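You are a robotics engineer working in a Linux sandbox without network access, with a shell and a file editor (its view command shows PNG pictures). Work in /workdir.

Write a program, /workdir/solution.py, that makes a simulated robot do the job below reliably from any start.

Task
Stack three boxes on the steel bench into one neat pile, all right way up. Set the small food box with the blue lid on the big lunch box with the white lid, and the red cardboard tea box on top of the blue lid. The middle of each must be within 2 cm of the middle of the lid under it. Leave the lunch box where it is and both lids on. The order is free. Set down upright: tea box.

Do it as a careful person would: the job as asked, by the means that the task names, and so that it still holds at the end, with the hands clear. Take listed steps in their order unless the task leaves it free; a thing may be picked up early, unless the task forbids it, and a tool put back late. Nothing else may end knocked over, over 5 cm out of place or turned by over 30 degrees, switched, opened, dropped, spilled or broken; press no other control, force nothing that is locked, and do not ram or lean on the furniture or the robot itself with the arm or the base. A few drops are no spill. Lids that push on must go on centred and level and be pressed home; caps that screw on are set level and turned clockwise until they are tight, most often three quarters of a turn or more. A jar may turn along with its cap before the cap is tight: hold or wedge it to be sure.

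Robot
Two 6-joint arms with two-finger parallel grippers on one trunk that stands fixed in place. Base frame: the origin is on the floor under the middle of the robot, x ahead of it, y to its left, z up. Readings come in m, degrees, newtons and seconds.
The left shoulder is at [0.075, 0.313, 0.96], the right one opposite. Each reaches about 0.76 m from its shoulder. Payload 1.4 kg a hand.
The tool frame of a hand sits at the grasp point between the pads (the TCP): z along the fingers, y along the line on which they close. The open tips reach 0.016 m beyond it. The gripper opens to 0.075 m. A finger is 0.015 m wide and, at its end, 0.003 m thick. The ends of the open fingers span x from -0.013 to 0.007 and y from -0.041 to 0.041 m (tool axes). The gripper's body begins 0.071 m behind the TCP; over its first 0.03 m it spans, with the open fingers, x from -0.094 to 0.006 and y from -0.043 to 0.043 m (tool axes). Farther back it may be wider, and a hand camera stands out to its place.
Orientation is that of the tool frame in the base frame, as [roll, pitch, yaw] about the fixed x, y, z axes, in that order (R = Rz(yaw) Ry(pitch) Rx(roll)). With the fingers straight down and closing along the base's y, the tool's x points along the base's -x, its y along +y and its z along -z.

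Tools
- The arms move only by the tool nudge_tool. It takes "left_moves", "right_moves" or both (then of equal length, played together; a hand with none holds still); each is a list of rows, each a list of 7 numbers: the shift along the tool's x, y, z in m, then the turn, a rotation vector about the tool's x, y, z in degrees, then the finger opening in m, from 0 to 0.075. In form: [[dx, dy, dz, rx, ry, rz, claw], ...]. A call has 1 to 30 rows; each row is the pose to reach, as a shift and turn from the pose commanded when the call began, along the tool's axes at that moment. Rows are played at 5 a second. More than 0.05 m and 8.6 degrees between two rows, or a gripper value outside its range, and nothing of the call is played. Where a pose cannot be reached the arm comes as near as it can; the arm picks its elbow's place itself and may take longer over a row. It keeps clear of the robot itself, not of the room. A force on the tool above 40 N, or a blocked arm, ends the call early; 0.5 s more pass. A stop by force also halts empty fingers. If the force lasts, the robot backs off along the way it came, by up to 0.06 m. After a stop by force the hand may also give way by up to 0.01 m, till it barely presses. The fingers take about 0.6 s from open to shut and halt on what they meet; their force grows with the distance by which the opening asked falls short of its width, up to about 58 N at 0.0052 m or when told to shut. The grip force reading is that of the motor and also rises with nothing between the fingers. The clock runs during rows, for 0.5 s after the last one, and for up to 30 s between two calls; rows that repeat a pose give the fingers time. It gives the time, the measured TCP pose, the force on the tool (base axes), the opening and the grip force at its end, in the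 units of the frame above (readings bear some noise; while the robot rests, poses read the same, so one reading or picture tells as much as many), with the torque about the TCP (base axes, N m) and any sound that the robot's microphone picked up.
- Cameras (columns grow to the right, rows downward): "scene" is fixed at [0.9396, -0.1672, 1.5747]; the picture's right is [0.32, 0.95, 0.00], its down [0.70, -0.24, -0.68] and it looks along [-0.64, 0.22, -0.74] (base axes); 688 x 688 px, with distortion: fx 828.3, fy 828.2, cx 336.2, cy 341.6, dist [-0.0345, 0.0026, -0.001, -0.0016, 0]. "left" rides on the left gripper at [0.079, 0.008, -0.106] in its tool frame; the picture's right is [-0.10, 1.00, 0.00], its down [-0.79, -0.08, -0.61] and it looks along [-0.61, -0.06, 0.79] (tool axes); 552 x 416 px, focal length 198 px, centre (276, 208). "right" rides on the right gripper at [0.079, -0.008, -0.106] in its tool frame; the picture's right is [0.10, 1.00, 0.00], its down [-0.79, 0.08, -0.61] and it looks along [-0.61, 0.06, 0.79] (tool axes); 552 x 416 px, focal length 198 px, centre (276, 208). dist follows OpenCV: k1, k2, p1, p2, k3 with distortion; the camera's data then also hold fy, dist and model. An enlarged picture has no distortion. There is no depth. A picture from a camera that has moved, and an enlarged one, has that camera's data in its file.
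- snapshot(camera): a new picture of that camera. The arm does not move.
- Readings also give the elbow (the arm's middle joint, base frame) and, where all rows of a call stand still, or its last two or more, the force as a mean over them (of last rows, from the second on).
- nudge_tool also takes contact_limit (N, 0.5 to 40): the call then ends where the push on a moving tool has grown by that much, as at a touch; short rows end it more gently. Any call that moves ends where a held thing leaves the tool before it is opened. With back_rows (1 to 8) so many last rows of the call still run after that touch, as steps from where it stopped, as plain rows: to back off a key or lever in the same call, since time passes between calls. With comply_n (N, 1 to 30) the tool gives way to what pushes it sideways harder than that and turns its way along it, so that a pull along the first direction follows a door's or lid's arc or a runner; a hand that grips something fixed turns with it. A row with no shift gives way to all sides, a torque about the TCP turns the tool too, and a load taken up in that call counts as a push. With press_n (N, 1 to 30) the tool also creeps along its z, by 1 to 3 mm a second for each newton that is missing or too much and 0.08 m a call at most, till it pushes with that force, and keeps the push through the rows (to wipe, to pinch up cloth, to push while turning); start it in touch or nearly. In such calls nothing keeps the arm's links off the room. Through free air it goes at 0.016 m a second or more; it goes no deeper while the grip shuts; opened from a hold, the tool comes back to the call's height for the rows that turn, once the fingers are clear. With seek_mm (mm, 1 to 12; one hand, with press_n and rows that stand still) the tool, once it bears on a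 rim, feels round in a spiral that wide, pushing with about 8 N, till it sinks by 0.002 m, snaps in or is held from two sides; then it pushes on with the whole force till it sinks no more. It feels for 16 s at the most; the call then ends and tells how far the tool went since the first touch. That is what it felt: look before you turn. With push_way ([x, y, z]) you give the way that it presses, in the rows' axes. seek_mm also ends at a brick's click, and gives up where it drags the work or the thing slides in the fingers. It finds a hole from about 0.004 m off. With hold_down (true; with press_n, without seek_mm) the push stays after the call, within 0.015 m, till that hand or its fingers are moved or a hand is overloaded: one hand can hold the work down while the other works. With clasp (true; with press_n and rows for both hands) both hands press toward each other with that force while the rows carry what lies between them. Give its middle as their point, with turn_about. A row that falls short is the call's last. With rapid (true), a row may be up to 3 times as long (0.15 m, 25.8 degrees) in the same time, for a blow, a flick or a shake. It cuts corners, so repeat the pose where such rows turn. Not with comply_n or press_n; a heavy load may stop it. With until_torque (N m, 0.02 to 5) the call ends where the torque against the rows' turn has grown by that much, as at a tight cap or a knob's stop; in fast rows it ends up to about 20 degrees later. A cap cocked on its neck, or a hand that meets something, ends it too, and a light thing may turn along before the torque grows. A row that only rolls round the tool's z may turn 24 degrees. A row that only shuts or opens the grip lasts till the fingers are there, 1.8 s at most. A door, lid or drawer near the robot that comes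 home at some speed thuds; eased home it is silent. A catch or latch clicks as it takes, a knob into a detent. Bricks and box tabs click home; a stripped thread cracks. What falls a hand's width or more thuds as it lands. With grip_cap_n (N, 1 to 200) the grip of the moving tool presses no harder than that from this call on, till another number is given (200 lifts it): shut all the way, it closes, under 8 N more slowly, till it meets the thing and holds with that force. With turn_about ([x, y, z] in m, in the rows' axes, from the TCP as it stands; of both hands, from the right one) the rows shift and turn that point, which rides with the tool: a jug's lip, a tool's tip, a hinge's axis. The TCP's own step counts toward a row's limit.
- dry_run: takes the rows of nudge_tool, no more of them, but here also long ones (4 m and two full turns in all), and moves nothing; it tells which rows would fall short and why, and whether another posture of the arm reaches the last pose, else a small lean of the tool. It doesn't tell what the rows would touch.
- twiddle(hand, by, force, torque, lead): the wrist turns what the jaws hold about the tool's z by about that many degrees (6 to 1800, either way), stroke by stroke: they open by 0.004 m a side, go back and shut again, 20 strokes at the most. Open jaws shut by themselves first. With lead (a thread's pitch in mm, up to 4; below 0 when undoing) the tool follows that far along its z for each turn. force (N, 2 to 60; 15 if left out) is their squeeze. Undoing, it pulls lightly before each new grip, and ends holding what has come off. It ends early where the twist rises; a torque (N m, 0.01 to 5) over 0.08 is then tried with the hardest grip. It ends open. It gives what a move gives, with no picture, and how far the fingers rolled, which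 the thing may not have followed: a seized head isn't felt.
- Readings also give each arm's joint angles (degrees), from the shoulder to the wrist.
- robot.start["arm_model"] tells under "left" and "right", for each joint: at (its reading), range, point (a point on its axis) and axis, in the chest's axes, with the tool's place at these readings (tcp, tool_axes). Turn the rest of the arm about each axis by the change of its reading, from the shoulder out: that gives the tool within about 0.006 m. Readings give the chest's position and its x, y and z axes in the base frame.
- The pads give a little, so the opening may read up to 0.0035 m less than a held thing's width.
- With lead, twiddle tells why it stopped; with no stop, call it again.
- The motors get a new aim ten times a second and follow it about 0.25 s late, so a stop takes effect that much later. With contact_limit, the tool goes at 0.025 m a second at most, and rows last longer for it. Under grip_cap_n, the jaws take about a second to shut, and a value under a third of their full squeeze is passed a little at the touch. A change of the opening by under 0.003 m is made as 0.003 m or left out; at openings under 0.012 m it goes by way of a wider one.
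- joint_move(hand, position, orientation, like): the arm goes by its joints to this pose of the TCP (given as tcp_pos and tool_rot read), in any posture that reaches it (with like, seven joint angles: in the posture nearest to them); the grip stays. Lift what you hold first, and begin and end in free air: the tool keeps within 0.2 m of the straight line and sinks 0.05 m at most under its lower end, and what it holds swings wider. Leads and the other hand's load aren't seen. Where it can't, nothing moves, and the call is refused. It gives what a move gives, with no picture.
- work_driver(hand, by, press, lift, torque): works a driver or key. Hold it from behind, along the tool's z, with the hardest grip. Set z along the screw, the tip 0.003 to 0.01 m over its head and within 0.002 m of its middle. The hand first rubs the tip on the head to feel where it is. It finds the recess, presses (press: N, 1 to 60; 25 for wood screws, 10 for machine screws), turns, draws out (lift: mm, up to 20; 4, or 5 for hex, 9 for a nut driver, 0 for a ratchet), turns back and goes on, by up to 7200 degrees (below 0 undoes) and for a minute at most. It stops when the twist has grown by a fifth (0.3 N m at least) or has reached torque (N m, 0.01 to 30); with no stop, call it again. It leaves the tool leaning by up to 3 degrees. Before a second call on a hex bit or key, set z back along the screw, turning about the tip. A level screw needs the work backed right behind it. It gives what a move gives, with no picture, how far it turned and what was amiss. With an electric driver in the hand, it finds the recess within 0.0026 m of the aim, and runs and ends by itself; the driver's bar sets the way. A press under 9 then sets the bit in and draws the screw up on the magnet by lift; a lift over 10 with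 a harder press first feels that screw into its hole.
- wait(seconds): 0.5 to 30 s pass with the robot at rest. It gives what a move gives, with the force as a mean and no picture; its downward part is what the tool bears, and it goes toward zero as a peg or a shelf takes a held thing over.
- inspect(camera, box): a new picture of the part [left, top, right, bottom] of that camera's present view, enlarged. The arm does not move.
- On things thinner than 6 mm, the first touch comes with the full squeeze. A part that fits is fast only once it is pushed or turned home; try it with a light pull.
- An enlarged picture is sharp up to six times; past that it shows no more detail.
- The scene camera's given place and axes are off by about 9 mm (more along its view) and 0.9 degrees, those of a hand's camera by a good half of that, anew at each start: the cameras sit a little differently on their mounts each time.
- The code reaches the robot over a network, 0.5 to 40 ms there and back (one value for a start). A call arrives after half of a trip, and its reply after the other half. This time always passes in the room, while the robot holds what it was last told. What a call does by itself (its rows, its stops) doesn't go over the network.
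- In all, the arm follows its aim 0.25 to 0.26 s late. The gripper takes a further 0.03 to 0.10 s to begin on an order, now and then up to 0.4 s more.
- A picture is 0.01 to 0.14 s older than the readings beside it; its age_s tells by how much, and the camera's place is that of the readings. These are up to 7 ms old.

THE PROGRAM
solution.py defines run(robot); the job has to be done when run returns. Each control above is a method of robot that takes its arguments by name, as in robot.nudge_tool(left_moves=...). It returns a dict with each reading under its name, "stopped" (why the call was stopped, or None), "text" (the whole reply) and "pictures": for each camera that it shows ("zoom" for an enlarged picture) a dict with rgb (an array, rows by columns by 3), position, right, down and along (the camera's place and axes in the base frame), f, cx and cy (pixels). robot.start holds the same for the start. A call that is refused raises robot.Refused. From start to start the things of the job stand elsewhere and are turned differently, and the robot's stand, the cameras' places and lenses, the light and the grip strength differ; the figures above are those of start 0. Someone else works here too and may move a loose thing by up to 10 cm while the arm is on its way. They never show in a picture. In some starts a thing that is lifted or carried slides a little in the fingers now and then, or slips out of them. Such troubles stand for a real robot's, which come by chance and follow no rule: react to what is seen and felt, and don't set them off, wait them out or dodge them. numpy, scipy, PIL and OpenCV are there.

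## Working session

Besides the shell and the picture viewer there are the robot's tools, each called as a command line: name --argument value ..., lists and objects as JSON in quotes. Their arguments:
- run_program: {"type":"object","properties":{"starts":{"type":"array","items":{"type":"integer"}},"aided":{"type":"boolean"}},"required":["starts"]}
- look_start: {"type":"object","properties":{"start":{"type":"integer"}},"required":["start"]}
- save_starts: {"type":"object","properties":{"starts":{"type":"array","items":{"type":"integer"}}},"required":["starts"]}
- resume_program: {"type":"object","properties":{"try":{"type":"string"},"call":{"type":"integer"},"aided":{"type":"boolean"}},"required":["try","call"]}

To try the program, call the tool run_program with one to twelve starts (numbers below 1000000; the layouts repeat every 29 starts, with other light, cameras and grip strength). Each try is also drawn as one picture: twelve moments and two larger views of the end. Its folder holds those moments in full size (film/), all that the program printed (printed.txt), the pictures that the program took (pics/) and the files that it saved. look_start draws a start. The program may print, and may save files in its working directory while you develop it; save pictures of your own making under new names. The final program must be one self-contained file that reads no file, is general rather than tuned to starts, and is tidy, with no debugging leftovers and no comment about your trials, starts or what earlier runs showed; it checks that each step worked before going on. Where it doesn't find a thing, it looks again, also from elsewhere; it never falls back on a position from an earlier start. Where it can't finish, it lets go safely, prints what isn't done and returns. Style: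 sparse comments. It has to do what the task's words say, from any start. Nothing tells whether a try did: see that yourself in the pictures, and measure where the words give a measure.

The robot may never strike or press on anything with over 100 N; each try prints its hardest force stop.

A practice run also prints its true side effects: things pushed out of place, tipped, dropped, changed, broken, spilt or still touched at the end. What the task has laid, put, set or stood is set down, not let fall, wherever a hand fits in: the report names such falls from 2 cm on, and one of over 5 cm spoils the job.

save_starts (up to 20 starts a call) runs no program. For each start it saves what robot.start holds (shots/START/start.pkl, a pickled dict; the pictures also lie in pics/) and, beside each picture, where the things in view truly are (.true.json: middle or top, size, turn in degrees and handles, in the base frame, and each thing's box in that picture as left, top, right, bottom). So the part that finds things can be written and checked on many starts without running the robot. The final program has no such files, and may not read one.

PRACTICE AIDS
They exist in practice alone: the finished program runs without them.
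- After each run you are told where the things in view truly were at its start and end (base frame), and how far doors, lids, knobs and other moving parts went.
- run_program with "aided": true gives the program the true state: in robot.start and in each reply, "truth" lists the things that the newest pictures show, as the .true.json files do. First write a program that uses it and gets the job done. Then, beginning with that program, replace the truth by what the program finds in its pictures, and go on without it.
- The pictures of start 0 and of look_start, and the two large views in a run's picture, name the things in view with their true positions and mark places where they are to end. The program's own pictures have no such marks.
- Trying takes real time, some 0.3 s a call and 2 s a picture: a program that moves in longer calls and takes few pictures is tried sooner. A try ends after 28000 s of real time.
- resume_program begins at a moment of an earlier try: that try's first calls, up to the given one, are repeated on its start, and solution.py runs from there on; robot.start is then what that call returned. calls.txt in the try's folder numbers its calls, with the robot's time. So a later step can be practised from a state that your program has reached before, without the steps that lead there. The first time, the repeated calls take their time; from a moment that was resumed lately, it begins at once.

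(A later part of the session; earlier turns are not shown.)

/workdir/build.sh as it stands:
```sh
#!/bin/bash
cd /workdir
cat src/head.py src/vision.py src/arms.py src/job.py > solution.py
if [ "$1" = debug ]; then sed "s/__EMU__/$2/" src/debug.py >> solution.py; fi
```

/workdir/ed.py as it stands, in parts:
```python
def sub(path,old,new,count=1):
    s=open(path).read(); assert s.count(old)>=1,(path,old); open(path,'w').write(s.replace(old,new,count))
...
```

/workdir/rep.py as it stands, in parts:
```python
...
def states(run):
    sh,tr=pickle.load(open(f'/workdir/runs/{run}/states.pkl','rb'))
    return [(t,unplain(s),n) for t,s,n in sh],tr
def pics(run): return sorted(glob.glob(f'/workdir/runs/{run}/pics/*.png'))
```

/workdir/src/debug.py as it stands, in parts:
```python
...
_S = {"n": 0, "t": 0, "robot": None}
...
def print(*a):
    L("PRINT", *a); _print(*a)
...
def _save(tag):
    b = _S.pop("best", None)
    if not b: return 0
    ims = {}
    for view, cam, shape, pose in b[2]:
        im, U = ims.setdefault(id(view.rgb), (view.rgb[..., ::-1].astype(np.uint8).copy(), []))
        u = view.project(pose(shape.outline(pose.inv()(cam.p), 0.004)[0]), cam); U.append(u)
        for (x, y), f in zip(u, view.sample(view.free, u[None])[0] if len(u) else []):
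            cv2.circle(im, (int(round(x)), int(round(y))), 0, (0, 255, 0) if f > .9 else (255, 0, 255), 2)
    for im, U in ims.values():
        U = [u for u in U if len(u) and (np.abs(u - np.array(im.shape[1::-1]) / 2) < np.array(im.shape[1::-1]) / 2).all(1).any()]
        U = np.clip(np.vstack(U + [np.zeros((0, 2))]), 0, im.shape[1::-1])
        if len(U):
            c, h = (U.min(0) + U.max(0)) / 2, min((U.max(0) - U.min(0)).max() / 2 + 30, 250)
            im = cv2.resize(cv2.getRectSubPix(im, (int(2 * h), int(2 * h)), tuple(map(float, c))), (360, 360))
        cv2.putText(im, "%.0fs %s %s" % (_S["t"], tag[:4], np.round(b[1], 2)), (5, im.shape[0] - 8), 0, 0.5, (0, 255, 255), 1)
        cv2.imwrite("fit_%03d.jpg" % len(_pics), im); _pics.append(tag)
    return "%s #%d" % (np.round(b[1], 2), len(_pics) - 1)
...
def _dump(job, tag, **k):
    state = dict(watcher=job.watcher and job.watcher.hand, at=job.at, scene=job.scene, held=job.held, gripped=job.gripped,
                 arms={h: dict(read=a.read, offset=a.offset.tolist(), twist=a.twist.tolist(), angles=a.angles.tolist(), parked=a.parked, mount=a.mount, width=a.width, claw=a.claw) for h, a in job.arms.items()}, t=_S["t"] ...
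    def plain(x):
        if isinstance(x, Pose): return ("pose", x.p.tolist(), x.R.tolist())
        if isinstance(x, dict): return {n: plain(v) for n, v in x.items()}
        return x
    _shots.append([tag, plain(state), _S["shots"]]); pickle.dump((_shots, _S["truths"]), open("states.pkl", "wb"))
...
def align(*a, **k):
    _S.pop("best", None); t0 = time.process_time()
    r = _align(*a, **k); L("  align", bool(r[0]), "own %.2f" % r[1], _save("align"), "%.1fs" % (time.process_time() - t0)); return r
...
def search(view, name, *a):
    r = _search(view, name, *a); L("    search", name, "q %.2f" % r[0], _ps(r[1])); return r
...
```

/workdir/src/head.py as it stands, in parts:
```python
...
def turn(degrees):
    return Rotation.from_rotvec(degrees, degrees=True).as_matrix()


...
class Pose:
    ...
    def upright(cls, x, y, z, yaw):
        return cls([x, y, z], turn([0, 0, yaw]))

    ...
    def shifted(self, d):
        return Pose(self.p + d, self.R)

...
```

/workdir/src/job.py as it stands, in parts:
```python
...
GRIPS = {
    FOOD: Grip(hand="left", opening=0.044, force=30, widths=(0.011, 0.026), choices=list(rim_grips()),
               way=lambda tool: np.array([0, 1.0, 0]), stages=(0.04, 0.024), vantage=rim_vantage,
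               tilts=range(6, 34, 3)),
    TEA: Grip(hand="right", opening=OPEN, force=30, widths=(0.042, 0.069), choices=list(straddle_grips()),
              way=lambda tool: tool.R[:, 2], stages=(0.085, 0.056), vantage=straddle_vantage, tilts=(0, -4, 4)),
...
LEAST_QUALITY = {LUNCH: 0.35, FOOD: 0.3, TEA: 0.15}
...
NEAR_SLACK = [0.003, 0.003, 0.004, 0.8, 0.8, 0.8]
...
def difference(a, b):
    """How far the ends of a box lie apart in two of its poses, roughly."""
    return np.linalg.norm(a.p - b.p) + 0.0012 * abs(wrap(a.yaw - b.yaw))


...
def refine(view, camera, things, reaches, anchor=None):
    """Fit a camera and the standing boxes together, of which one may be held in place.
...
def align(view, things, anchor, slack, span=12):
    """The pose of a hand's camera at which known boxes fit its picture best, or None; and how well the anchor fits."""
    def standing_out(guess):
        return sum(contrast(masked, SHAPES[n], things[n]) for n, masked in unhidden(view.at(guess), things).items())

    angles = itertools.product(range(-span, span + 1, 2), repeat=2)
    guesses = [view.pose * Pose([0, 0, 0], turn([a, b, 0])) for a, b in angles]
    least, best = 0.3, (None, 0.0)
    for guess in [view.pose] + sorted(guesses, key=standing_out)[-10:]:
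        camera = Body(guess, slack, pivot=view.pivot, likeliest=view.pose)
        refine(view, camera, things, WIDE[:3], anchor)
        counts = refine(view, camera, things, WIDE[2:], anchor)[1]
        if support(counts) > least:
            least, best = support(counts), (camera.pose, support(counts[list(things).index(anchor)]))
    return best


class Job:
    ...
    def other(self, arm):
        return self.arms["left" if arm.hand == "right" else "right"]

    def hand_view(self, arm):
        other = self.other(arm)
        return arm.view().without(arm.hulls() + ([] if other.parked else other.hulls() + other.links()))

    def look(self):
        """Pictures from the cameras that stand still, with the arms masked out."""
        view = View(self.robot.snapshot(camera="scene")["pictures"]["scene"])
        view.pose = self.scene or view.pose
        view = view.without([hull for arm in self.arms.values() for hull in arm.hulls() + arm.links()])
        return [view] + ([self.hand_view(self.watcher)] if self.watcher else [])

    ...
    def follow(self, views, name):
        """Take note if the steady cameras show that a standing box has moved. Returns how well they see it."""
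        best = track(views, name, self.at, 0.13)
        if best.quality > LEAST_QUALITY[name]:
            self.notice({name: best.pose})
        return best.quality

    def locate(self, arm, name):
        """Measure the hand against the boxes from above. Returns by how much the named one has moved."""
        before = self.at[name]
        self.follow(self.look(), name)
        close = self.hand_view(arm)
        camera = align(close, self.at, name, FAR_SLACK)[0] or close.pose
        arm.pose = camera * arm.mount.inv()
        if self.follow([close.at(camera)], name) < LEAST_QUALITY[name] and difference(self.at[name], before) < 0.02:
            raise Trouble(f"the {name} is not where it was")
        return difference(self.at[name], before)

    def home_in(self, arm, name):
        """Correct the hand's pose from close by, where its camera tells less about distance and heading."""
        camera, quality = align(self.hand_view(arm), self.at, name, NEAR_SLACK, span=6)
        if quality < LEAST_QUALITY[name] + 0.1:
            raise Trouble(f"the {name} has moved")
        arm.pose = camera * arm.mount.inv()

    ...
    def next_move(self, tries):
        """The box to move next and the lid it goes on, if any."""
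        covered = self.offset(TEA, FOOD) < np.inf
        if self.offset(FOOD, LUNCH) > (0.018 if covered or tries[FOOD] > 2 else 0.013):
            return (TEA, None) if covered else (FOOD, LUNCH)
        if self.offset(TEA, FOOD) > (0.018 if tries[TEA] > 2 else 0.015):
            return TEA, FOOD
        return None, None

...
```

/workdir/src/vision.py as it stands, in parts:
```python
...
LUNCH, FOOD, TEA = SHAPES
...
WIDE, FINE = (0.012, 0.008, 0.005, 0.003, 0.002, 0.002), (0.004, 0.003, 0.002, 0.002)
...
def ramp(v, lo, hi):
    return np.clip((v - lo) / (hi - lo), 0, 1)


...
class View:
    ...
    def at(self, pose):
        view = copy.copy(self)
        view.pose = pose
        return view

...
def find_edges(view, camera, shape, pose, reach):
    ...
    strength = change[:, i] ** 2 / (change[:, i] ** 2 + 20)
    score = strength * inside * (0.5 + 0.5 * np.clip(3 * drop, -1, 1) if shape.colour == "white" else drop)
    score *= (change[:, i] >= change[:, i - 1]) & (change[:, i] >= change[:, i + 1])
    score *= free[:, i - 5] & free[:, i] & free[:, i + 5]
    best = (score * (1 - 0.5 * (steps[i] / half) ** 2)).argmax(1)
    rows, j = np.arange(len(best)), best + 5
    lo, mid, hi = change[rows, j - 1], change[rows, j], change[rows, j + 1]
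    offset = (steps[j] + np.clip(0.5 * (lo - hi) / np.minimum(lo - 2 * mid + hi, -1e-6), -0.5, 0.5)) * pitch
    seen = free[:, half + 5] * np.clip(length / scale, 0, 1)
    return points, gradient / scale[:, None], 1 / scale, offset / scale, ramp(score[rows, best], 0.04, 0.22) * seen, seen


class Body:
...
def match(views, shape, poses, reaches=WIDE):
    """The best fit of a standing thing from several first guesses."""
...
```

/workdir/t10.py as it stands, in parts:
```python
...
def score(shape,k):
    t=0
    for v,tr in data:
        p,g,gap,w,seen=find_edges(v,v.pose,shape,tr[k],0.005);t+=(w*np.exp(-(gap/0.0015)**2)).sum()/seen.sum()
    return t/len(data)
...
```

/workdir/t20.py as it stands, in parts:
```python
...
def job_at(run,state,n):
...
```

```bash
cd /workdir && cat rep.py; cat t20.py; cat ed.py; sed -n 215p src/vision.py
```

```text
from dev import *
import sys
def unplain(x):
    if isinstance(x,tuple) and len(x)==3 and x[0]=='pose': return Pose(x[1],x[2])
    if isinstance(x,dict): return {n:unplain(v) for n,v in x.items()}
    return x
def states(run):
    sh,tr=pickle.load(open(f'/workdir/runs/{run}/states.pkl','rb'))
    return [(t,unplain(s),n) for t,s,n in sh],tr
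def pics(run): return sorted(glob.glob(f'/workdir/runs/{run}/pics/*.png'))
"""replay check_hold offline"""
from rep import *
import sys
if os.environ.get('PATCH'): exec(open(os.environ['PATCH']).read())
class Fake:
    def __init__(s,start,files): s.start=start;s.files=list(files)
    def snapshot(s,camera):
        f=s.files.pop(0);assert camera in f,(camera,f)
        return {'pictures':{camera:pic(f)}}
def job_at(run,state,n):
    st=pickle.load(open('/workdir/shots/%d/start.pkl'%(int(run.split('start')[1])%29 if int(run.split('start')[1])>39 else int(run.split('start')[1])) ,'rb')) if not os.path.exists(f'/workdir/runs/{run}/start.pkl') else pickle.load(open(f'/workdir/runs/{run}/start.pkl','rb'))
    P=[p for p in pics(run) if not os.path.basename(p).startswith('000')]
    job=Job(Fake(st,P[n:]))
    for h,a in state['arms'].items():
        arm=job.arms[h]
        for k,v in a.items(): setattr(arm,k,np.array(v) if isinstance(v,list) else v)
    job.at=dict(state['at']);job.scene=state['scene'];job.held=state['held'];job.gripped=state['gripped']
    job.watcher=state['watcher'] and job.arms[state['watcher']]
    return job
H={FOOD:.030,LUNCH:.031,TEA:.039}
def truth_upto(T,n):
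    d={}
    for t in T[:n]:
        d.update({x['name']:x for x in t})
    return d
if __name__=='__main__':
    which=sys.argv[1];runs=sorted(os.path.basename(d) for r in sys.argv[2:] for d in glob.glob(f'/workdir/runs/{r}*'))
    E=[]
    for run in runs:
        S,T=states(run);prev=None;out=[]
        for tag,s,n in S:
            if tag!='hold': prev=None;continue
            name=s['args'][0];under=s['args'][1] if len(s['args'])>1 else None
            if not name.startswith(which): continue
            job=job_at(run,s,n);arm=job.arms[GRIPS[name].hand]
            if prev and under:
                arm.offset,arm.twist,job.held=prev[:3];arm.sure=prev[3]
            try: job.check_hold(arm,name,under)
            except Trouble as e: out.append(str(e)[:20]);prev=None;continue
            prev=(arm.offset,arm.twist,job.held,getattr(arm,'sure',None))
            if under:
                t=truth_upto(T,n+(3 if job.watcher else 2))
                e=((job.at[name](UP*H[name])-job.at[under](UP*H[under]))-np.subtract(t[name]['centre'],t[under]['centre']))*1000
                out.append('%s t%.0f/%d'%(np.round(e).astype(int),job.at[name].tilt,t[name]['tilt']));last=np.append(e,job.at[name].tilt-t[name]['tilt'])
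        E.append(last);print(run[:3],run[9:],' '.join(out),flush=True)
    E=np.array(E);print('mean',E.mean(0),'sd',E.std(0),'max',np.abs(E).max(0),'xy rms',np.sqrt((E[:,:2]**2).sum(1).mean()))
def sub(path,old,new,count=1):
    s=open(path).read(); assert s.count(old)>=1,(path,old); open(path,'w').write(s.replace(old,new,count))
def between(path,a,b,new):
    s=open(path).read(); i=s.index(a); j=s.index(b,i) if b else len(s); open(path,'w').write(s[:i]+new+s[j:])
H,V,A,J='src/head.py','src/vision.py','src/arms.py','src/job.py'
    return points, gradient / scale[:, None], 1 / scale, offset / scale, ramp(score[rows, best], 0.04, 0.22) * seen, seen
```

```bash
cd /workdir && python - <<'E'
from ed import *
sub(V,'''    seen = free[:, half + 5] * np.clip(length / scale, 0, 1)
    return points, gradient / scale[:, None], 1 / scale, offset / scale, ramp(score[rows, best], 0.04, 0.22) * seen, seen
''','''    seen = free[:, half + 5] * np.clip(length / scale, 0, 1)
    clear = ramp(score[rows, best], 0.04, 0.22) * seen
    return points, gradient / scale[:, None], 1 / scale, offset / scale, clear, seen
''')
sub(J,'''        refine(view, camera, things, WIDE[:3], anchor)
        counts = refine(view, camera, things, WIDE[2:], anchor)[1]
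''','''        refine(view, camera, things, WIDE[:3], anchor)
        counts = refine(view, camera, things, (0.005, 0.003, 0.003), anchor)[1]
''')
sub(J,'if quality < LEAST_QUALITY[name] + 0.1:','if quality < LEAST_QUALITY[name]:')
sub(J,'(0.018 if tries[TEA] > 2 else 0.015)','(0.018 if tries[TEA] > 2 else 0.013)')
sub('src/debug.py','''        _S.pop("best", None)
        try:
            r = f(self, arm, name)''','''        _S.pop("best", None); _dump(self, which, args=(name,))
        try:
            r = f(self, arm, name)''')
E
./build.sh; cat dev.py | head -20
cat > t29.py <<'E'
"""home_in on stored pictures: support at the true belief and at displaced ones"""
from t20 import *
import re
rng=np.random.default_rng(0)
for run in sorted(os.path.basename(d) for d in glob.glob('/workdir/runs/023*')):
    S,T=states(run);P=[p for p in pics(run) if not os.path.basename(p).startswith('000')]
    lines=[l for l in open(f'runs/{run}/log.txt') if re.match(r'\s*[\d.]+ (locate|home_in)',l)]
    # close pictures: same hand three times in a row
    idx=[i for i in range(1,len(P)) if P[i].split('_')[-1]==P[i-1].split('_')[-1] and 'scene' not in P[i] and i>4]
    homes=[(k,l) for k,l in enumerate(lines) if 'home_in' in l]
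    print(run,len(idx),len(homes))
    for i,(k,l) in list(zip(idx,homes))[:8]:
        name=TEA if ' tea' in l else FOOD
        prev=[(t,s,n) for t,s,n in S if t=='survey' and n>i]
        s=prev[0][1] if False else [s for t,s,n in S if n>=i][0]
        s0=[s for t,s,n in S if n>=i and t=='survey']
        job=job_at(run,s,i);arm=job.arms[GRIPS[name].hand]
        m=re.findall(r'\[([^\]]*)\]',lines[k-1]);at=np.array(m[0].split(),float);yaw=float(re.search(r' y(-?[\d.]+)',lines[k-1]).group(1))
        arm.offset=np.array(m[1].split(),float)/1000;arm.twist=turn(np.array(m[2].split(),float))
        arm.width=GRIPS[name].opening;job.other(arm).parked=True
        job.at[name]=Pose.upright(*at,yaw)
        close=job.hand_view(arm)
        q=align(close,job.at,name,NEAR_SLACK,span=6)[1];out=[]
        for d in (0.015,0.025,0.04,0.06,0.1):
            o=[]
            for a in (0,90,200):
                th=dict(job.at);th[name]=th[name].shifted(turn([0,0,a])@[d,0,0])
                cam,qq=align(close,th,name,NEAR_SLACK,span=6);o.append('%.2f'%qq)
            out.append('/'.join(o))
        print('  ',name,os.path.basename(P[i]),'%.2f'%q,'|',' '.join(out),flush=True)
E
export OMP_NUM_THREADS=1 OPENBLAS_NUM_THREADS=1; timeout 560 python t29.py
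```

```text
import json,pickle,os,glob,time
exec(open('/workdir/src/head.py').read()+''.join(open('/workdir/src/%s.py'%n).read() for n in('vision','arms','job')))
from mont import mont
np.set_printoptions(precision=4,suppress=True,linewidth=170)
STARTS=[s for s in range(200) if os.path.exists(f'/workdir/shots/{s}/start.pkl')]
def load(s):
    st=pickle.load(open(f'/workdir/shots/{s}/start.pkl','rb'));tr={}
    for c in('scene','left','right'):
        for t in json.load(open(f'/workdir/shots/{s}/pics/000_{c}.true.json'))['things']:
            if t['name'] in('food box','lunch box','tea box'): tr[t['name'].split()[0]]=Pose.upright(*t['centre'][:2],0.8,t['yaw'])
    return st,tr
def pic(path):
    d={k:(np.array(v) if isinstance(v,list) else v) for k,v in json.load(open(path[:-4]+'.json')).items()}
    d['rgb']=cv2.imread(path)[...,::-1];return d
def draw(view,cam,things,k=2,crop=True):
    im=cv2.resize(view.rgb[...,::-1].astype(np.uint8),None,fx=k,fy=k,interpolation=cv2.INTER_CUBIC);U=[]
    for sh,p in things:
        u=(view.project(p(sh.outline(p.inv()(cam.p),0.003)[0]),cam)+0.5)*k-0.5;U.append(u)
        for x,y in u: cv2.circle(im,(int(round(x)),int(round(y))),1,(0,255,0),-1)
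    if crop:
023_start12 8 8
   food box 031_left.png 0.77 | 0.77/0.76/0.77 0.71/0.73/0.70 0.68/0.70/0.60 0.49/0.64/0.47 0.35/0.52/0.43
   food box 034_left.png 0.77 | 0.79/0.78/0.78 0.78/0.77/0.69 0.74/0.74/0.62 0.54/0.69/0.41 0.39/0.63/0.35
   food box 076_left.png 0.88 | 0.86/0.85/0.76 0.83/0.82/0.71 0.78/0.81/0.60 0.62/0.76/0.42 0.45/0.68/0.43
   food box 080_left.png 0.88 | 0.87/0.85/0.78 0.82/0.83/0.70 0.73/0.80/0.60 0.57/0.77/0.44 0.47/0.69/0.46
   tea box 129_right.png 0.69 | 0.31/0.73/0.69 0.30/0.70/0.54 0.25/0.01/0.41 0.19/0.00/0.35 0.15/0.07/0.04
   tea box 135_right.png 0.68 | 0.26/0.68/0.63 0.26/0.02/0.41 0.22/0.02/0.37 0.15/0.04/0.16 0.00/0.11/0.03
   tea box 192_right.png 0.79 | 0.78/0.55/0.77 0.06/0.48/0.12 0.08/0.40/0.07 0.06/0.30/0.07 0.00/0.19/0.00
   tea box 195_right.png 0.78 | 0.76/0.60/0.75 0.74/0.44/0.13 0.00/0.27/0.04 0.00/0.03/0.03 0.00/0.00/0.00
023_start137 6 6
   food box 030_left.png 0.74 | 0.74/0.75/0.67 0.69/0.74/0.63 0.60/0.70/0.54 0.41/0.67/0.30 0.34/0.51/0.00
   food box 033_left.png 0.77 | 0.76/0.74/0.64 0.70/0.76/0.60 0.63/0.75/0.52 0.42/0.71/0.35 0.41/0.57/0.00
   food box 086_left.png 0.82 | 0.82/0.77/0.70 0.82/0.77/0.71 0.83/0.75/0.62 0.78/0.71/0.36 0.54/0.66/0.44
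   food box 089_left.png 0.77 | 0.80/0.73/0.73 0.79/0.71/0.66 0.79/0.67/0.63 0.74/0.62/0.46 0.42/0.64/0.44
   tea box 143_right.png 0.77 | 0.49/0.77/0.58 0.49/0.75/0.29 0.48/0.07/0.21 0.46/0.09/0.16 0.43/0.00/0.01
   tea box 149_right.png 0.58 | 0.38/0.58/0.56 0.31/0.01/0.40 0.26/0.01/0.31 0.20/0.05/0.22 0.07/0.06/0.00
023_start29 8 8
   food box 029_left.png 0.73 | 0.78/0.74/0.67 0.74/0.70/0.60 0.65/0.67/0.38 0.45/0.63/0.32 0.31/0.53/0.30
   food box 031_left.png 0.68 | 0.70/0.66/0.62 0.64/0.60/0.57 0.57/0.56/0.43 0.34/0.52/0.29 0.54/0.43/0.24
   food box 074_left.png 0.82 | 0.82/0.78/0.78 0.82/0.77/0.71 0.81/0.75/0.62 0.79/0.74/0.35 0.60/0.69/0.41
   food box 080_left.png 0.84 | 0.83/0.79/0.80 0.81/0.76/0.73 0.78/0.74/0.60 0.67/0.70/0.47 0.43/0.64/0.43
   tea box 133_right.png 0.79 | 0.63/0.79/0.66 0.50/0.76/0.39 0.50/0.08/0.34 0.50/0.09/0.29 0.38/0.00/0.02
   tea box 137_right.png 0.75 | 0.55/0.76/0.48 0.30/0.08/0.41 0.44/0.03/0.33 0.34/0.05/0.17 0.28/0.09/0.14
   tea box 189_right.png 0.80 | 0.80/0.66/0.78 0.79/0.50/0.00 0.00/0.47/0.00 0.00/0.00/0.00 0.00/0.00/0.00
   tea box 193_right.png 0.80 | 0.80/0.55/0.79 0.00/0.48/0.00 0.00/0.39/0.00 0.00/0.00/0.00 0.00/0.00/0.00
023_start302 16 16
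   food box 031_left.png 0.78 | 0.81/0.72/0.74 0.65/0.70/0.69 0.40/0.67/0.57 0.31/0.61/0.48 0.20/0.49/0.40
   food box 035_left.png 0.80 | 0.81/0.76/0.79 0.76/0.75/0.73 0.53/0.72/0.60 0.37/0.68/0.39 0.31/0.56/0.41
   food box 076_left.png 0.87 | 0.81/0.71/0.76 0.74/0.70/0.65 0.58/0.68/0.60 0.34/0.67/0.54 0.27/0.58/0.44
   food box 078_left.png 0.88 | 0.84/0.81/0.79 0.74/0.75/0.70 0.56/0.72/0.65 0.44/0.69/0.45 0.39/0.62/0.45
   tea box 131_right.png 0.56 | 0.32/0.59/0.66 0.31/0.46/0.59 0.31/0.00/0.38 0.30/0.03/0.31 0.20/0.09/0.02
   tea box 134_right.png 0.52 | 0.22/0.28/0.61 0.21/0.02/0.38 0.19/0.01/0.34 0.13/0.04/0.11 0.01/0.12/0.00
   tea box 160_right.png 0.39 | 0.29/0.33/0.66 0.28/0.20/0.60 0.26/0.00/0.39 0.23/0.03/0.33 0.01/0.10/0.01
   tea box 163_right.png 0.33 | 0.23/0.24/0.62 0.20/0.02/0.41 0.18/0.02/0.34 0.10/0.04/0.06 0.00/0.12/0.02
```

```bash
cd /workdir && python - <<'E'
from ed import *
sub(J,'''        camera, quality = align(self.hand_view(arm), self.at, name, NEAR_SLACK, span=6)
        if quality < LEAST_QUALITY[name]:
''','''        before = self.at[name]
        self.follow(self.look(), name)
        camera, quality = align(self.hand_view(arm), self.at, name, NEAR_SLACK, span=6)
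        if quality < LEAST_QUALITY[name] or difference(self.at[name], before) > 0.02:
''')
E
./build.sh debug moved
```

```text
(no output)
```

run_program --starts '[302,33,35,38,41,46]' --aided true

```text
start 302: the program ran to its end; ended at 140 s after 125 calls; force stops 0; side effects: none; picture: runs/024_start302/film.png
truly, at the start (base frame, m): food box middle [0.53, 0.27, 0.83], turned -90.0 degrees; lid middle [0.54, 0.04, 0.861], turned -90.0 degrees; tea box middle [0.49, -0.176, 0.839], turned 0.0 degrees; lid middle [0.53, 0.27, 0.859], turned -90.0 degrees; handleless tea cup middle [0.685, -0.285, 0.839], turned -90.0 degrees; tumbler middle [0.7, -0.2, 0.846], turned -90.0 degrees; teapot lid middle [0.72, -0.408, 0.903], turned 80.0 degrees; teapot middle [0.72, -0.41, 0.847], turned 80.0 degrees; lunch box middle [0.54, 0.04, 0.831], turned -90.0 degrees; mug middle [0.7, -0.075, 0.847], turned -70.0 degrees; toaster browning dial middle [0.797, -0.19, 0.838], turned to 100.0 degrees (shut 0.0, open 250.0); toaster cancel button middle [0.8, -0.13, 0.838], slid to -0.0 (shut 0.0, open 0.002)
truly, at the end (base frame, m): food box middle [0.545, 0.038, 0.896], turned -89.0 degrees; lid middle [0.54, 0.04, 0.861], turned -90.0 degrees; tea box middle [0.546, 0.041, 0.973], turned 72.0 degrees; lid middle [0.545, 0.038, 0.925], turned -89.0 degrees
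truly, parts that move: toaster browning dial turns from 0 (shut) to 250 (open) degrees: 100 at the start, 100 to 100 on the way, 100 at the end; toaster cancel button slides from 0 (shut) to 2 (open) mm: -0 at the start, -0 to -0 on the way, -0 at the end; top bench unit drawer slides from 0 (shut) to 605 (open) mm: 0 at the start, 0 to 0 on the way, 0 at the end; kettle switch turns from 0 (shut) to 14 (open) degrees: 0 at the start, 0 to 0 on the way, 0 at the end; second bench unit drawer slides from 0 (shut) to 605 (open) mm: 0 at the start, 0 to 0 on the way, 0 at the end; toaster lever slides from 0 (shut) to 76 (open) mm: -0 at the start, -0 to -0 on the way, -0 at the end
Done: the food box stands on the lunch box, 5 mm from the middle.
Done: the tea box stands on the food box, 3 mm from the middle.

start 33: the program ran to its end; ended at 136 s after 127 calls; force stops 0; side effects: none; picture: runs/024_start33/film.png
truly, at the start (base frame, m): food box middle [0.48, 0.22, 0.83], turned -90.0 degrees; lid middle [0.49, -0.01, 0.861], turned -90.0 degrees; tea box middle [0.491, -0.295, 0.839], turned 0.0 degrees; lid middle [0.48, 0.22, 0.859], turned -90.0 degrees; handleless tea cup middle [0.635, -0.335, 0.839], turned -90.0 degrees; tumbler middle [0.65, -0.25, 0.846], turned -90.0 degrees; lunch box middle [0.49, -0.01, 0.831], turned -90.0 degrees; teapot lid middle [0.67, -0.458, 0.903], turned 80.0 degrees; mug middle [0.65, -0.125, 0.847], turned -70.0 degrees; teapot middle [0.67, -0.46, 0.847], turned 80.0 degrees; toaster cancel button middle [0.75, -0.18, 0.838], slid to -0.0 (shut 0.0, open 0.002); top bench unit drawer middle [0.647, -0.022, 0.688], slid to 0.0 (shut 0.0, open 0.605); mug middle [0.71, -0.01, 0.847],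 turned -120.0 degrees
truly, at the end (base frame, m): food box middle [0.495, -0.011, 0.896], turned -88.0 degrees; lid middle [0.49, -0.01, 0.861], turned -90.0 degrees; tea box middle [0.497, -0.009, 0.973], turned 92.0 degrees; lid middle [0.495, -0.011, 0.925], turned -88.0 degrees
truly, parts that move: toaster cancel button slides from 0 (shut) to 2 (open) mm: -0 at the start, -0 to -0 on the way, -0 at the end; top bench unit drawer slides from 0 (shut) to 605 (open) mm: 0 at the start, 0 to 0 on the way, 0 at the end; kettle switch turns from 0 (shut) to 14 (open) degrees: 0 at the start, 0 to 0 on the way, 0 at the end; soap dispenser pump slides from 0 (shut) to 13 (open) mm: -0 at the start, -0 to -0 on the way, -0 at the end; second bench unit drawer slides from 0 (shut) to 605 (open) mm: 0 at the start, 0 to 0 on the way, 0 at the end; toaster browning dial turns from 0 (shut) to 250 (open) degrees: 100 at the start, 100 to 100 on the way, 100 at the end; toaster lever slides from 0 (shut) to 76 (open) mm: -0 at the start, -0 to -0 on the way, -0 at the end; kettle lid turns from 0 (shut) to 82 (open) degrees: -0 at the start, -0 to -0 on the way, -0 at the end
Done: the food box stands on the lunch box, 4 mm from the middle.
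Done: the tea box stands on the food box, 5 mm from the middle.

start 35: the program ran to its end; ended at 161 s after 158 calls; force stops 0; side effects: none; picture: runs/024_start35/film.png
truly, at the start (base frame, m): food box middle [0.48, 0.22, 0.83], turned -90.0 degrees; lid middle [0.49, -0.01, 0.861], turned -90.0 degrees; tea box middle [0.426, -0.291, 0.839], turned 0.0 degrees; lid middle [0.48, 0.22, 0.859], turned -90.0 degrees; lunch box middle [0.49, -0.01, 0.831], turned -90.0 degrees; mug middle [0.65, -0.125, 0.847], turned -70.0 degrees
truly, at the end (base frame, m): food box middle [0.491, -0.011, 0.896], turned -88.0 degrees; lid middle [0.49, -0.01, 0.861], turned -90.0 degrees; tea box middle [0.493, -0.007, 0.973], turned 92.0 degrees; lid middle [0.491, -0.011, 0.925], turned -88.0 degrees
truly, parts that move: toaster cancel button slides from 0 (shut) to 2 (open) mm: -0 at the start, -0 to -0 on the way, -0 at the end; toaster browning dial turns from 0 (shut) to 250 (open) degrees: 100 at the start, 100 to 100 on the way, 100 at the end; top bench unit drawer slides from 0 (shut) to 605 (open) mm: 0 at the start, 0 to 0 on the way, 0 at the end; kettle switch turns from 0 (shut) to 14 (open) degrees: 0 at the start, 0 to 0 on the way, 0 at the end; toaster lever slides from 0 (shut) to 76 (open) mm: -0 at the start, -0 to -0 on the way, -0 at the end
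Looking again: the tea box is not where it was.
Done: the food box stands on the lunch box, 1 mm from the middle.
Done: the tea box stands on the food box, 6 mm from the middle.

start 38: the program ran to its end; ended at 145 s after 139 calls; force stops 0; side effects: none; picture: runs/024_start38/film.png
truly, at the start (base frame, m): food box middle [0.48, 0.27, 0.83], turned -90.0 degrees; lid middle [0.49, 0.04, 0.861], turned -90.0 degrees; tea box middle [0.409, -0.274, 0.839], turned 3.0 degrees; lid middle [0.48, 0.27, 0.859], turned -90.0 degrees; handleless tea cup middle [0.635, -0.285, 0.839], turned -90.0 degrees; tumbler middle [0.65, -0.2, 0.846], turned -90.0 degrees; teapot lid middle [0.67, -0.408, 0.903], turned 80.0 degrees; teapot middle [0.67, -0.41, 0.847], turned 80.0 degrees; mug middle [0.65, -0.075, 0.847], turned -70.0 degrees; lunch box middle [0.49, 0.04, 0.831], turned -90.0 degrees; toaster browning dial middle [0.747, -0.19, 0.838], turned to 100.0 degrees (shut 0.0, open 250.0); toaster cancel button middle [0.75, -0.13, 0.838], slid to -0.0 (shut 0.0, open 0.002); measuring jug middle [0.85, -0.335, 0.862], turned 10.0 degrees
truly, at the end (base frame, m): food box middle [0.492, 0.039, 0.896], turned -87.0 degrees; lid middle [0.49, 0.04, 0.861], turned -90.0 degrees; tea box middle [0.495, 0.042, 0.973], turned 93.0 degrees; lid middle [0.492, 0.039, 0.925], turned -87.0 degrees
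truly, parts that move: toaster browning dial turns from 0 (shut) to 250 (open) degrees: 100 at the start, 100 to 100 on the way, 100 at the end; toaster cancel button slides from 0 (shut) to 2 (open) mm: -0 at the start, -0 to -0 on the way, -0 at the end; top bench unit drawer slides from 0 (shut) to 605 (open) mm: 0 at the start, 0 to 0 on the way, 0 at the end; kettle switch turns from 0 (shut) to 14 (open) degrees: 0 at the start, 0 to 0 on the way, 0 at the end; toaster lever slides from 0 (shut) to 76 (open) mm: -0 at the start, -0 to -0 on the way, -0 at the end
Done: the food box stands on the lunch box, 2 mm from the middle.
Done: the tea box stands on the food box, 6 mm from the middle.

start 41: the program ran to its end; ended at 136 s after 131 calls; force stops 0; side effects: none; picture: runs/024_start41/film.png
truly, at the start (base frame, m): food box middle [0.53, 0.27, 0.83], turned -90.0 degrees; lid middle [0.54, 0.04, 0.861], turned -90.0 degrees; tea box middle [0.49, -0.176, 0.839], turned 0.0 degrees; lid middle [0.53, 0.27, 0.859], turned -90.0 degrees; handleless tea cup middle [0.685, -0.285, 0.839], turned -90.0 degrees; tumbler middle [0.7, -0.2, 0.846], turned -90.0 degrees; teapot lid middle [0.72, -0.408, 0.903], turned 80.0 degrees; teapot middle [0.72, -0.41, 0.847], turned 80.0 degrees; lunch box middle [0.54, 0.04, 0.831], turned -90.0 degrees; mug middle [0.7, -0.075, 0.847], turned -70.0 degrees
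truly, at the end (base frame, m): food box middle [0.546, 0.04, 0.896], turned -88.0 degrees; lid middle [0.54, 0.04, 0.861], turned -90.0 degrees; tea box middle [0.544, 0.041, 0.973], turned 92.0 degrees; lid middle [0.546, 0.04, 0.925], turned -88.0 degrees
truly, parts that move: top bench unit drawer slides from 0 (shut) to 605 (open) mm: 0 at the start, 0 to 0 on the way, 0 at the end; toaster browning dial turns from 0 (shut) to 250 (open) degrees: 100 at the start, 100 to 100 on the way, 100 at the end; second bench unit drawer slides from 0 (shut) to 605 (open) mm: 0 at the start, 0 to 0 on the way, 0 at the end; toaster lever slides from 0 (shut) to 76 (open) mm: -0 at the start, -0 to -0 on the way, -0 at the end; kettle switch turns from 0 (shut) to 14 (open) degrees: 0 at the start, 0 to 0 on the way, 0 at the end; kettle lid turns from 0 (shut) to 82 (open) degrees: -0 at the start, -0 to -0 on the way, -0 at the end
Done: the food box stands on the lunch box, 4 mm from the middle.
Done: the tea box stands on the food box, 2 mm from the middle.

start 46: the program ran to its end; ended at 184 s after 177 calls; force stops 0; side effects: none; picture: runs/024_start46/film.png
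truly, at the start (base frame, m): food box middle [0.53, 0.27, 0.83], turned -90.0 degrees; lid middle [0.54, 0.04, 0.861], turned -90.0 degrees; tea box middle [0.452, -0.224, 0.839], turned 0.0 degrees; lid middle [0.53, 0.27, 0.859], turned -90.0 degrees; handleless tea cup middle [0.685, -0.285, 0.839], turned -90.0 degrees; tumbler middle [0.7, -0.2, 0.846], turned -90.0 degrees; teapot middle [0.72, -0.41, 0.847], turned 80.0 degrees; lunch box middle [0.54, 0.04, 0.831], turned -90.0 degrees; mug middle [0.7, -0.075, 0.847], turned -70.0 degrees
truly, at the end (base frame, m): food box middle [0.542, 0.037, 0.896], turned -91.0 degrees; lid middle [0.54, 0.04, 0.861], turned -90.0 degrees; tea box middle [0.545, 0.038, 0.973], turned 84.0 degrees; lid middle [0.542, 0.037, 0.925], turned -91.0 degrees
truly, parts that move: toaster browning dial turns from 0 (shut) to 250 (open) degrees: 100 at the start, 100 to 100 on the way, 100 at the end; top bench unit drawer slides from 0 (shut) to 605 (open) mm: 0 at the start, 0 to 0 on the way, 0 at the end; second bench unit drawer slides from 0 (shut) to 605 (open) mm: 0 at the start, 0 to 0 on the way, 0 at the end; toaster lever slides from 0 (shut) to 76 (open) mm: -0 at the start, -0 to -0 on the way, -0 at the end; kettle lid turns from 0 (shut) to 82 (open) degrees: -0 at the start, -0 to -0 on the way, -0 at the end
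Looking again: the right arm was stopped (stopped in row 7 (right hand): the held thing left the tool; the commanded pose is now the measured one).
Done: the food box stands on the lunch box, 3 mm from the middle.
Done: the tea box stands on the food box, 7 mm from the middle.
```

```bash
cd /workdir; grep -h EMULATE runs/024*/log.txt; W=200 ./lg 024_start302 60 | grep -v "true\|align"; echo; W=200 ./lg 024_start35 55 110 all | grep -v " go \|shift" | head -40
```

```text
  20.1 EMULATE moved food box [0.076 0.052 0.   ]
  74.5 EMULATE moved food box [-0.01  -0.047  0.   ]
  19.9 EMULATE moved food box [ 0.093 -0.01   0.   ]
  73.3 EMULATE moved tea box [-0.066 -0.047  0.   ]
  16.5 EMULATE moved food box [0.037 0.075 0.   ]
  77.9 EMULATE moved food box [-0.041  0.015  0.   ]
  19.9 EMULATE moved lunch box [-0.023 -0.058  0.   ]
  76.5 EMULATE moved tea box [-0.019 -0.04   0.   ]
  18.2 EMULATE moved lunch box [-0.044 -0.019  0.   ]
  75.3 EMULATE moved tea box [-0.036  0.062  0.   ]
  20.1 EMULATE moved food box [-0.043  0.085  0.   ]
  74.8 EMULATE moved tea box [-0.029 -0.07   0.   ]
 66.8 watch right True err [-7. -11. -8.] [0.3 2.9 -4.9]
 66.8 survey lunc [0.54 0.036 0.8 ] y89.9 | food [0.544 0.033 0.866] y-89.4 | tea [0.489 -0.181 0.8 ] y-0.5 offsets 4 inf RELERR [-1. 0. -0.] tilt 0/0 RELERR [-0. -1. 0.] tilt 0/0
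 74.5 watch left True err [-6. -10. 4.] [3.3 -2.3 -4.2]
 74.5 EMULATE moved food [-0.01 -0.047 0. ]
 74.5 watch left True err [-6. -10. 4.] [3.3 -2.3 -4.2]
 74.5 plan tea dip 32 heading 0
 81.4 locate tea [0.489 -0.181 0.8 ] y-0.5 off 0 err [-11. -4. -14.] [3.4 -1. -5.2]
 84.3 home_in tea [0.489 -0.181 0.8 ] y-0.5 off 0 err [-9. -10. -19.] [2.9 -0.9 -4.4]
 87.0 home_in tea [0.489 -0.181 0.8 ] y-0.5 off 0 err [-11. -13. -19.] [1.8 -0.2 -3.9]
 95.6 picked tea w 0.065 q [22. 17. 0. 136. -28. 108. 17.]
 98.1 held tea q [0.63 0.41 0.4 0.79 0.51] #17 w 0.0638 drot [-0.5 -3.5 -0.7] dp [17. 1. 2.] => [0.49 -0.178 0.811] y4.3 t1.5 err [-5. -10. -16.] 
 108.2 held tea q [0.79 0.51 0.47 0.22 0.51] #20 w 0.0638 drot [0.2 -5.2 1.3] dp [18. -1. 0.] => [0.537 -0.018 0.985] y74.1 t2.6 err [-3. -15. -8.] RELERR [-2. -2. 5.] tilt 3/5
 115.5 held tea q [0.74 0.52 0.46 0.03 0.64] #23 w 0.0638 drot [-0.7 -4.9 0.7] dp [18. 0. 1.] => [0.544 0.035 0.956] y72.2 t2.5 err [1. -16. -12.] RELERR [-0. -2. 4.] tilt 3/3
 121.6 set down tea [0.544 0.035 0.934] y-89.4 tool [0.543 0.021 0.993] y-109.6 t127.5 q [28. 45. 0. 48. 42. 57. -26.]
 135.9 watch right True err [-8. -12. -9.] [0.4 2.7 -5.5]
 135.9 survey lunc [0.54 0.036 0.8 ] y89.9 | food [0.545 0.035 0.866] y-89.1 | tea [0.542 0.036 0.934] y71.9 offsets 5 3 RELERR [-0. 1. -0.] tilt 0/0 RELERR [-4. -3. 0.] tilt 0/0
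 140.1 PRINT Done: the food stands on the lunch, 5 mm from the middle.
 140.1 PRINT Done: the tea stands on the food, 3 mm from the middle.

 64.3 set down food [0.479 -0.026 0.866] y88.9 tool [0.418 -0.027 0.935] y-121.6 t100.0 q [41. 21. 0. 145. -73. 100. 92.]
 71.7 watch right True err [-18. -6. 3.] [-0.1 -3.7 2.1]
 71.7 track lunch q 0.90 [0.479 -0.026 0.8 ] y88.8
 71.7 track food q 0.85 [0.479 -0.028 0.866] y-88.9
 71.7 track tea q 0.55 [0.411 -0.31 0.8 ] y177.3
 71.7 survey lunc [0.479 -0.026 0.8 ] y88.8 | food [0.479 -0.028 0.866] y-88.9 | tea [0.411 -0.31 0.8 ] y177.3 offsets 1 inf RELERR [-1. 1. 0.] tilt 0/0 RELERR [-3. -3. 0.] tilt 0/0
 71.7 true food [0.491, -0.012, 0.896] y-88.0 | tea [0.426, -0.291, 0.839] y0.0 | lunc [0.49, -0.01, 0.831] y-90.0 t0
 73.8 track lunch q 0.83 [0.479 -0.026 0.8 ] y88.8
 73.8 track food q 0.88 [0.479 -0.028 0.866] y-89.0
 73.8 track tea q 0.69 [0.41 -0.309 0.8 ] y178.6
 77.9 align True own 0.90 [0.9 0.81 0.59] #14 0.5s
 77.9 watch left True err [-14. -5. -11.] [-2.4 5.3 -0.6]
 77.9 EMULATE moved food [-0.041 0.015 0. ]
 77.9 watch left True err [-14. -5. -11.] [-2.4 5.3 -0.6]
 77.9 plan tea dip 40 heading 0
 81.3 track tea q 0.58 [0.412 -0.309 0.8 ] y-1.4
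 81.3 align True own 0.00 [0.58 0.78 0. ] #15 0.5s
 81.3 track tea q 0.13 [0.381 -0.259 0.8 ] y11.5
 81.3 locate FAILED tea 0
 81.3 true food [0.491, -0.012, 0.896] y-88.0 | tea [0.426, -0.291, 0.839] y0.0 | lunc [0.49, -0.01, 0.831] y-90.0 t0
 85.5 PRINT Looking again: the tea is not where it was.
 87.2 track lunch q 0.50 [0.473 -0.022 0.8 ] y82.9
 87.2 search lunch q 0.83 [0.479 -0.026 0.8 ] y88.8
 87.2 track food q 0.88 [0.479 -0.027 0.866] y-89.0
 87.2 track tea q 0.70 [0.41 -0.309 0.8 ] y-1.4
 91.5 align True own 0.87 [0.87 0.81 0.32] #16 0.5s
 91.5 watch right True err [-24. -8. 5.] [0.6 -4.2 2.6]
 91.5 track lunch q 0.88 [0.479 -0.026 0.8 ] y88.8
 91.5 track food q 0.89 [0.479 -0.028 0.866] y-89.1
 91.5 track tea q 0.57 [0.411 -0.309 0.8 ] y-1.7
 91.5 survey lunc [0.479 -0.026 0.8 ] y88.8 | food [0.479 -0.028 0.866] y-89.1 | tea [0.411 -0.309 0.8 ] y-1.7 offsets 1 inf RELERR [-1. 1. -0.] tilt 0/0 RELERR [-3. -3. 0.] tilt 0/0
 91.5 true food [0.491, -0.012, 0.896] y-88.0 | tea [0.426, -0.291, 0.839] y0.0 | lunc [0.49, -0.01, 0.831] y-90.0 t0
 94.1 track lunch q 0.84 [0.479 -0.026 0.8 ] y88.8
 94.1 track food q 0.87 [0.479 -0.027 0.866] y-89.0
 94.1 track tea q 0.69 [0.41 -0.309 0.8 ] y-1.3
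 97.4 align True own 0.88 [0.87 0.81 0.6 ] #17 0.5s
 97.4 watch left True err [-15. -4. -11.] [-2.3 5.1 -0. ]
 97.4 plan tea dip 40 heading 0
 100.8 track tea q 0.57 [0.415 -0.309 0.8 ] y-1.6
 100.8 align True own 0.43 [0.88 0.85 0.43] #18 0.5s
```

```bash
cd /workdir && ./build.sh debug
```

```text
(no output)
```

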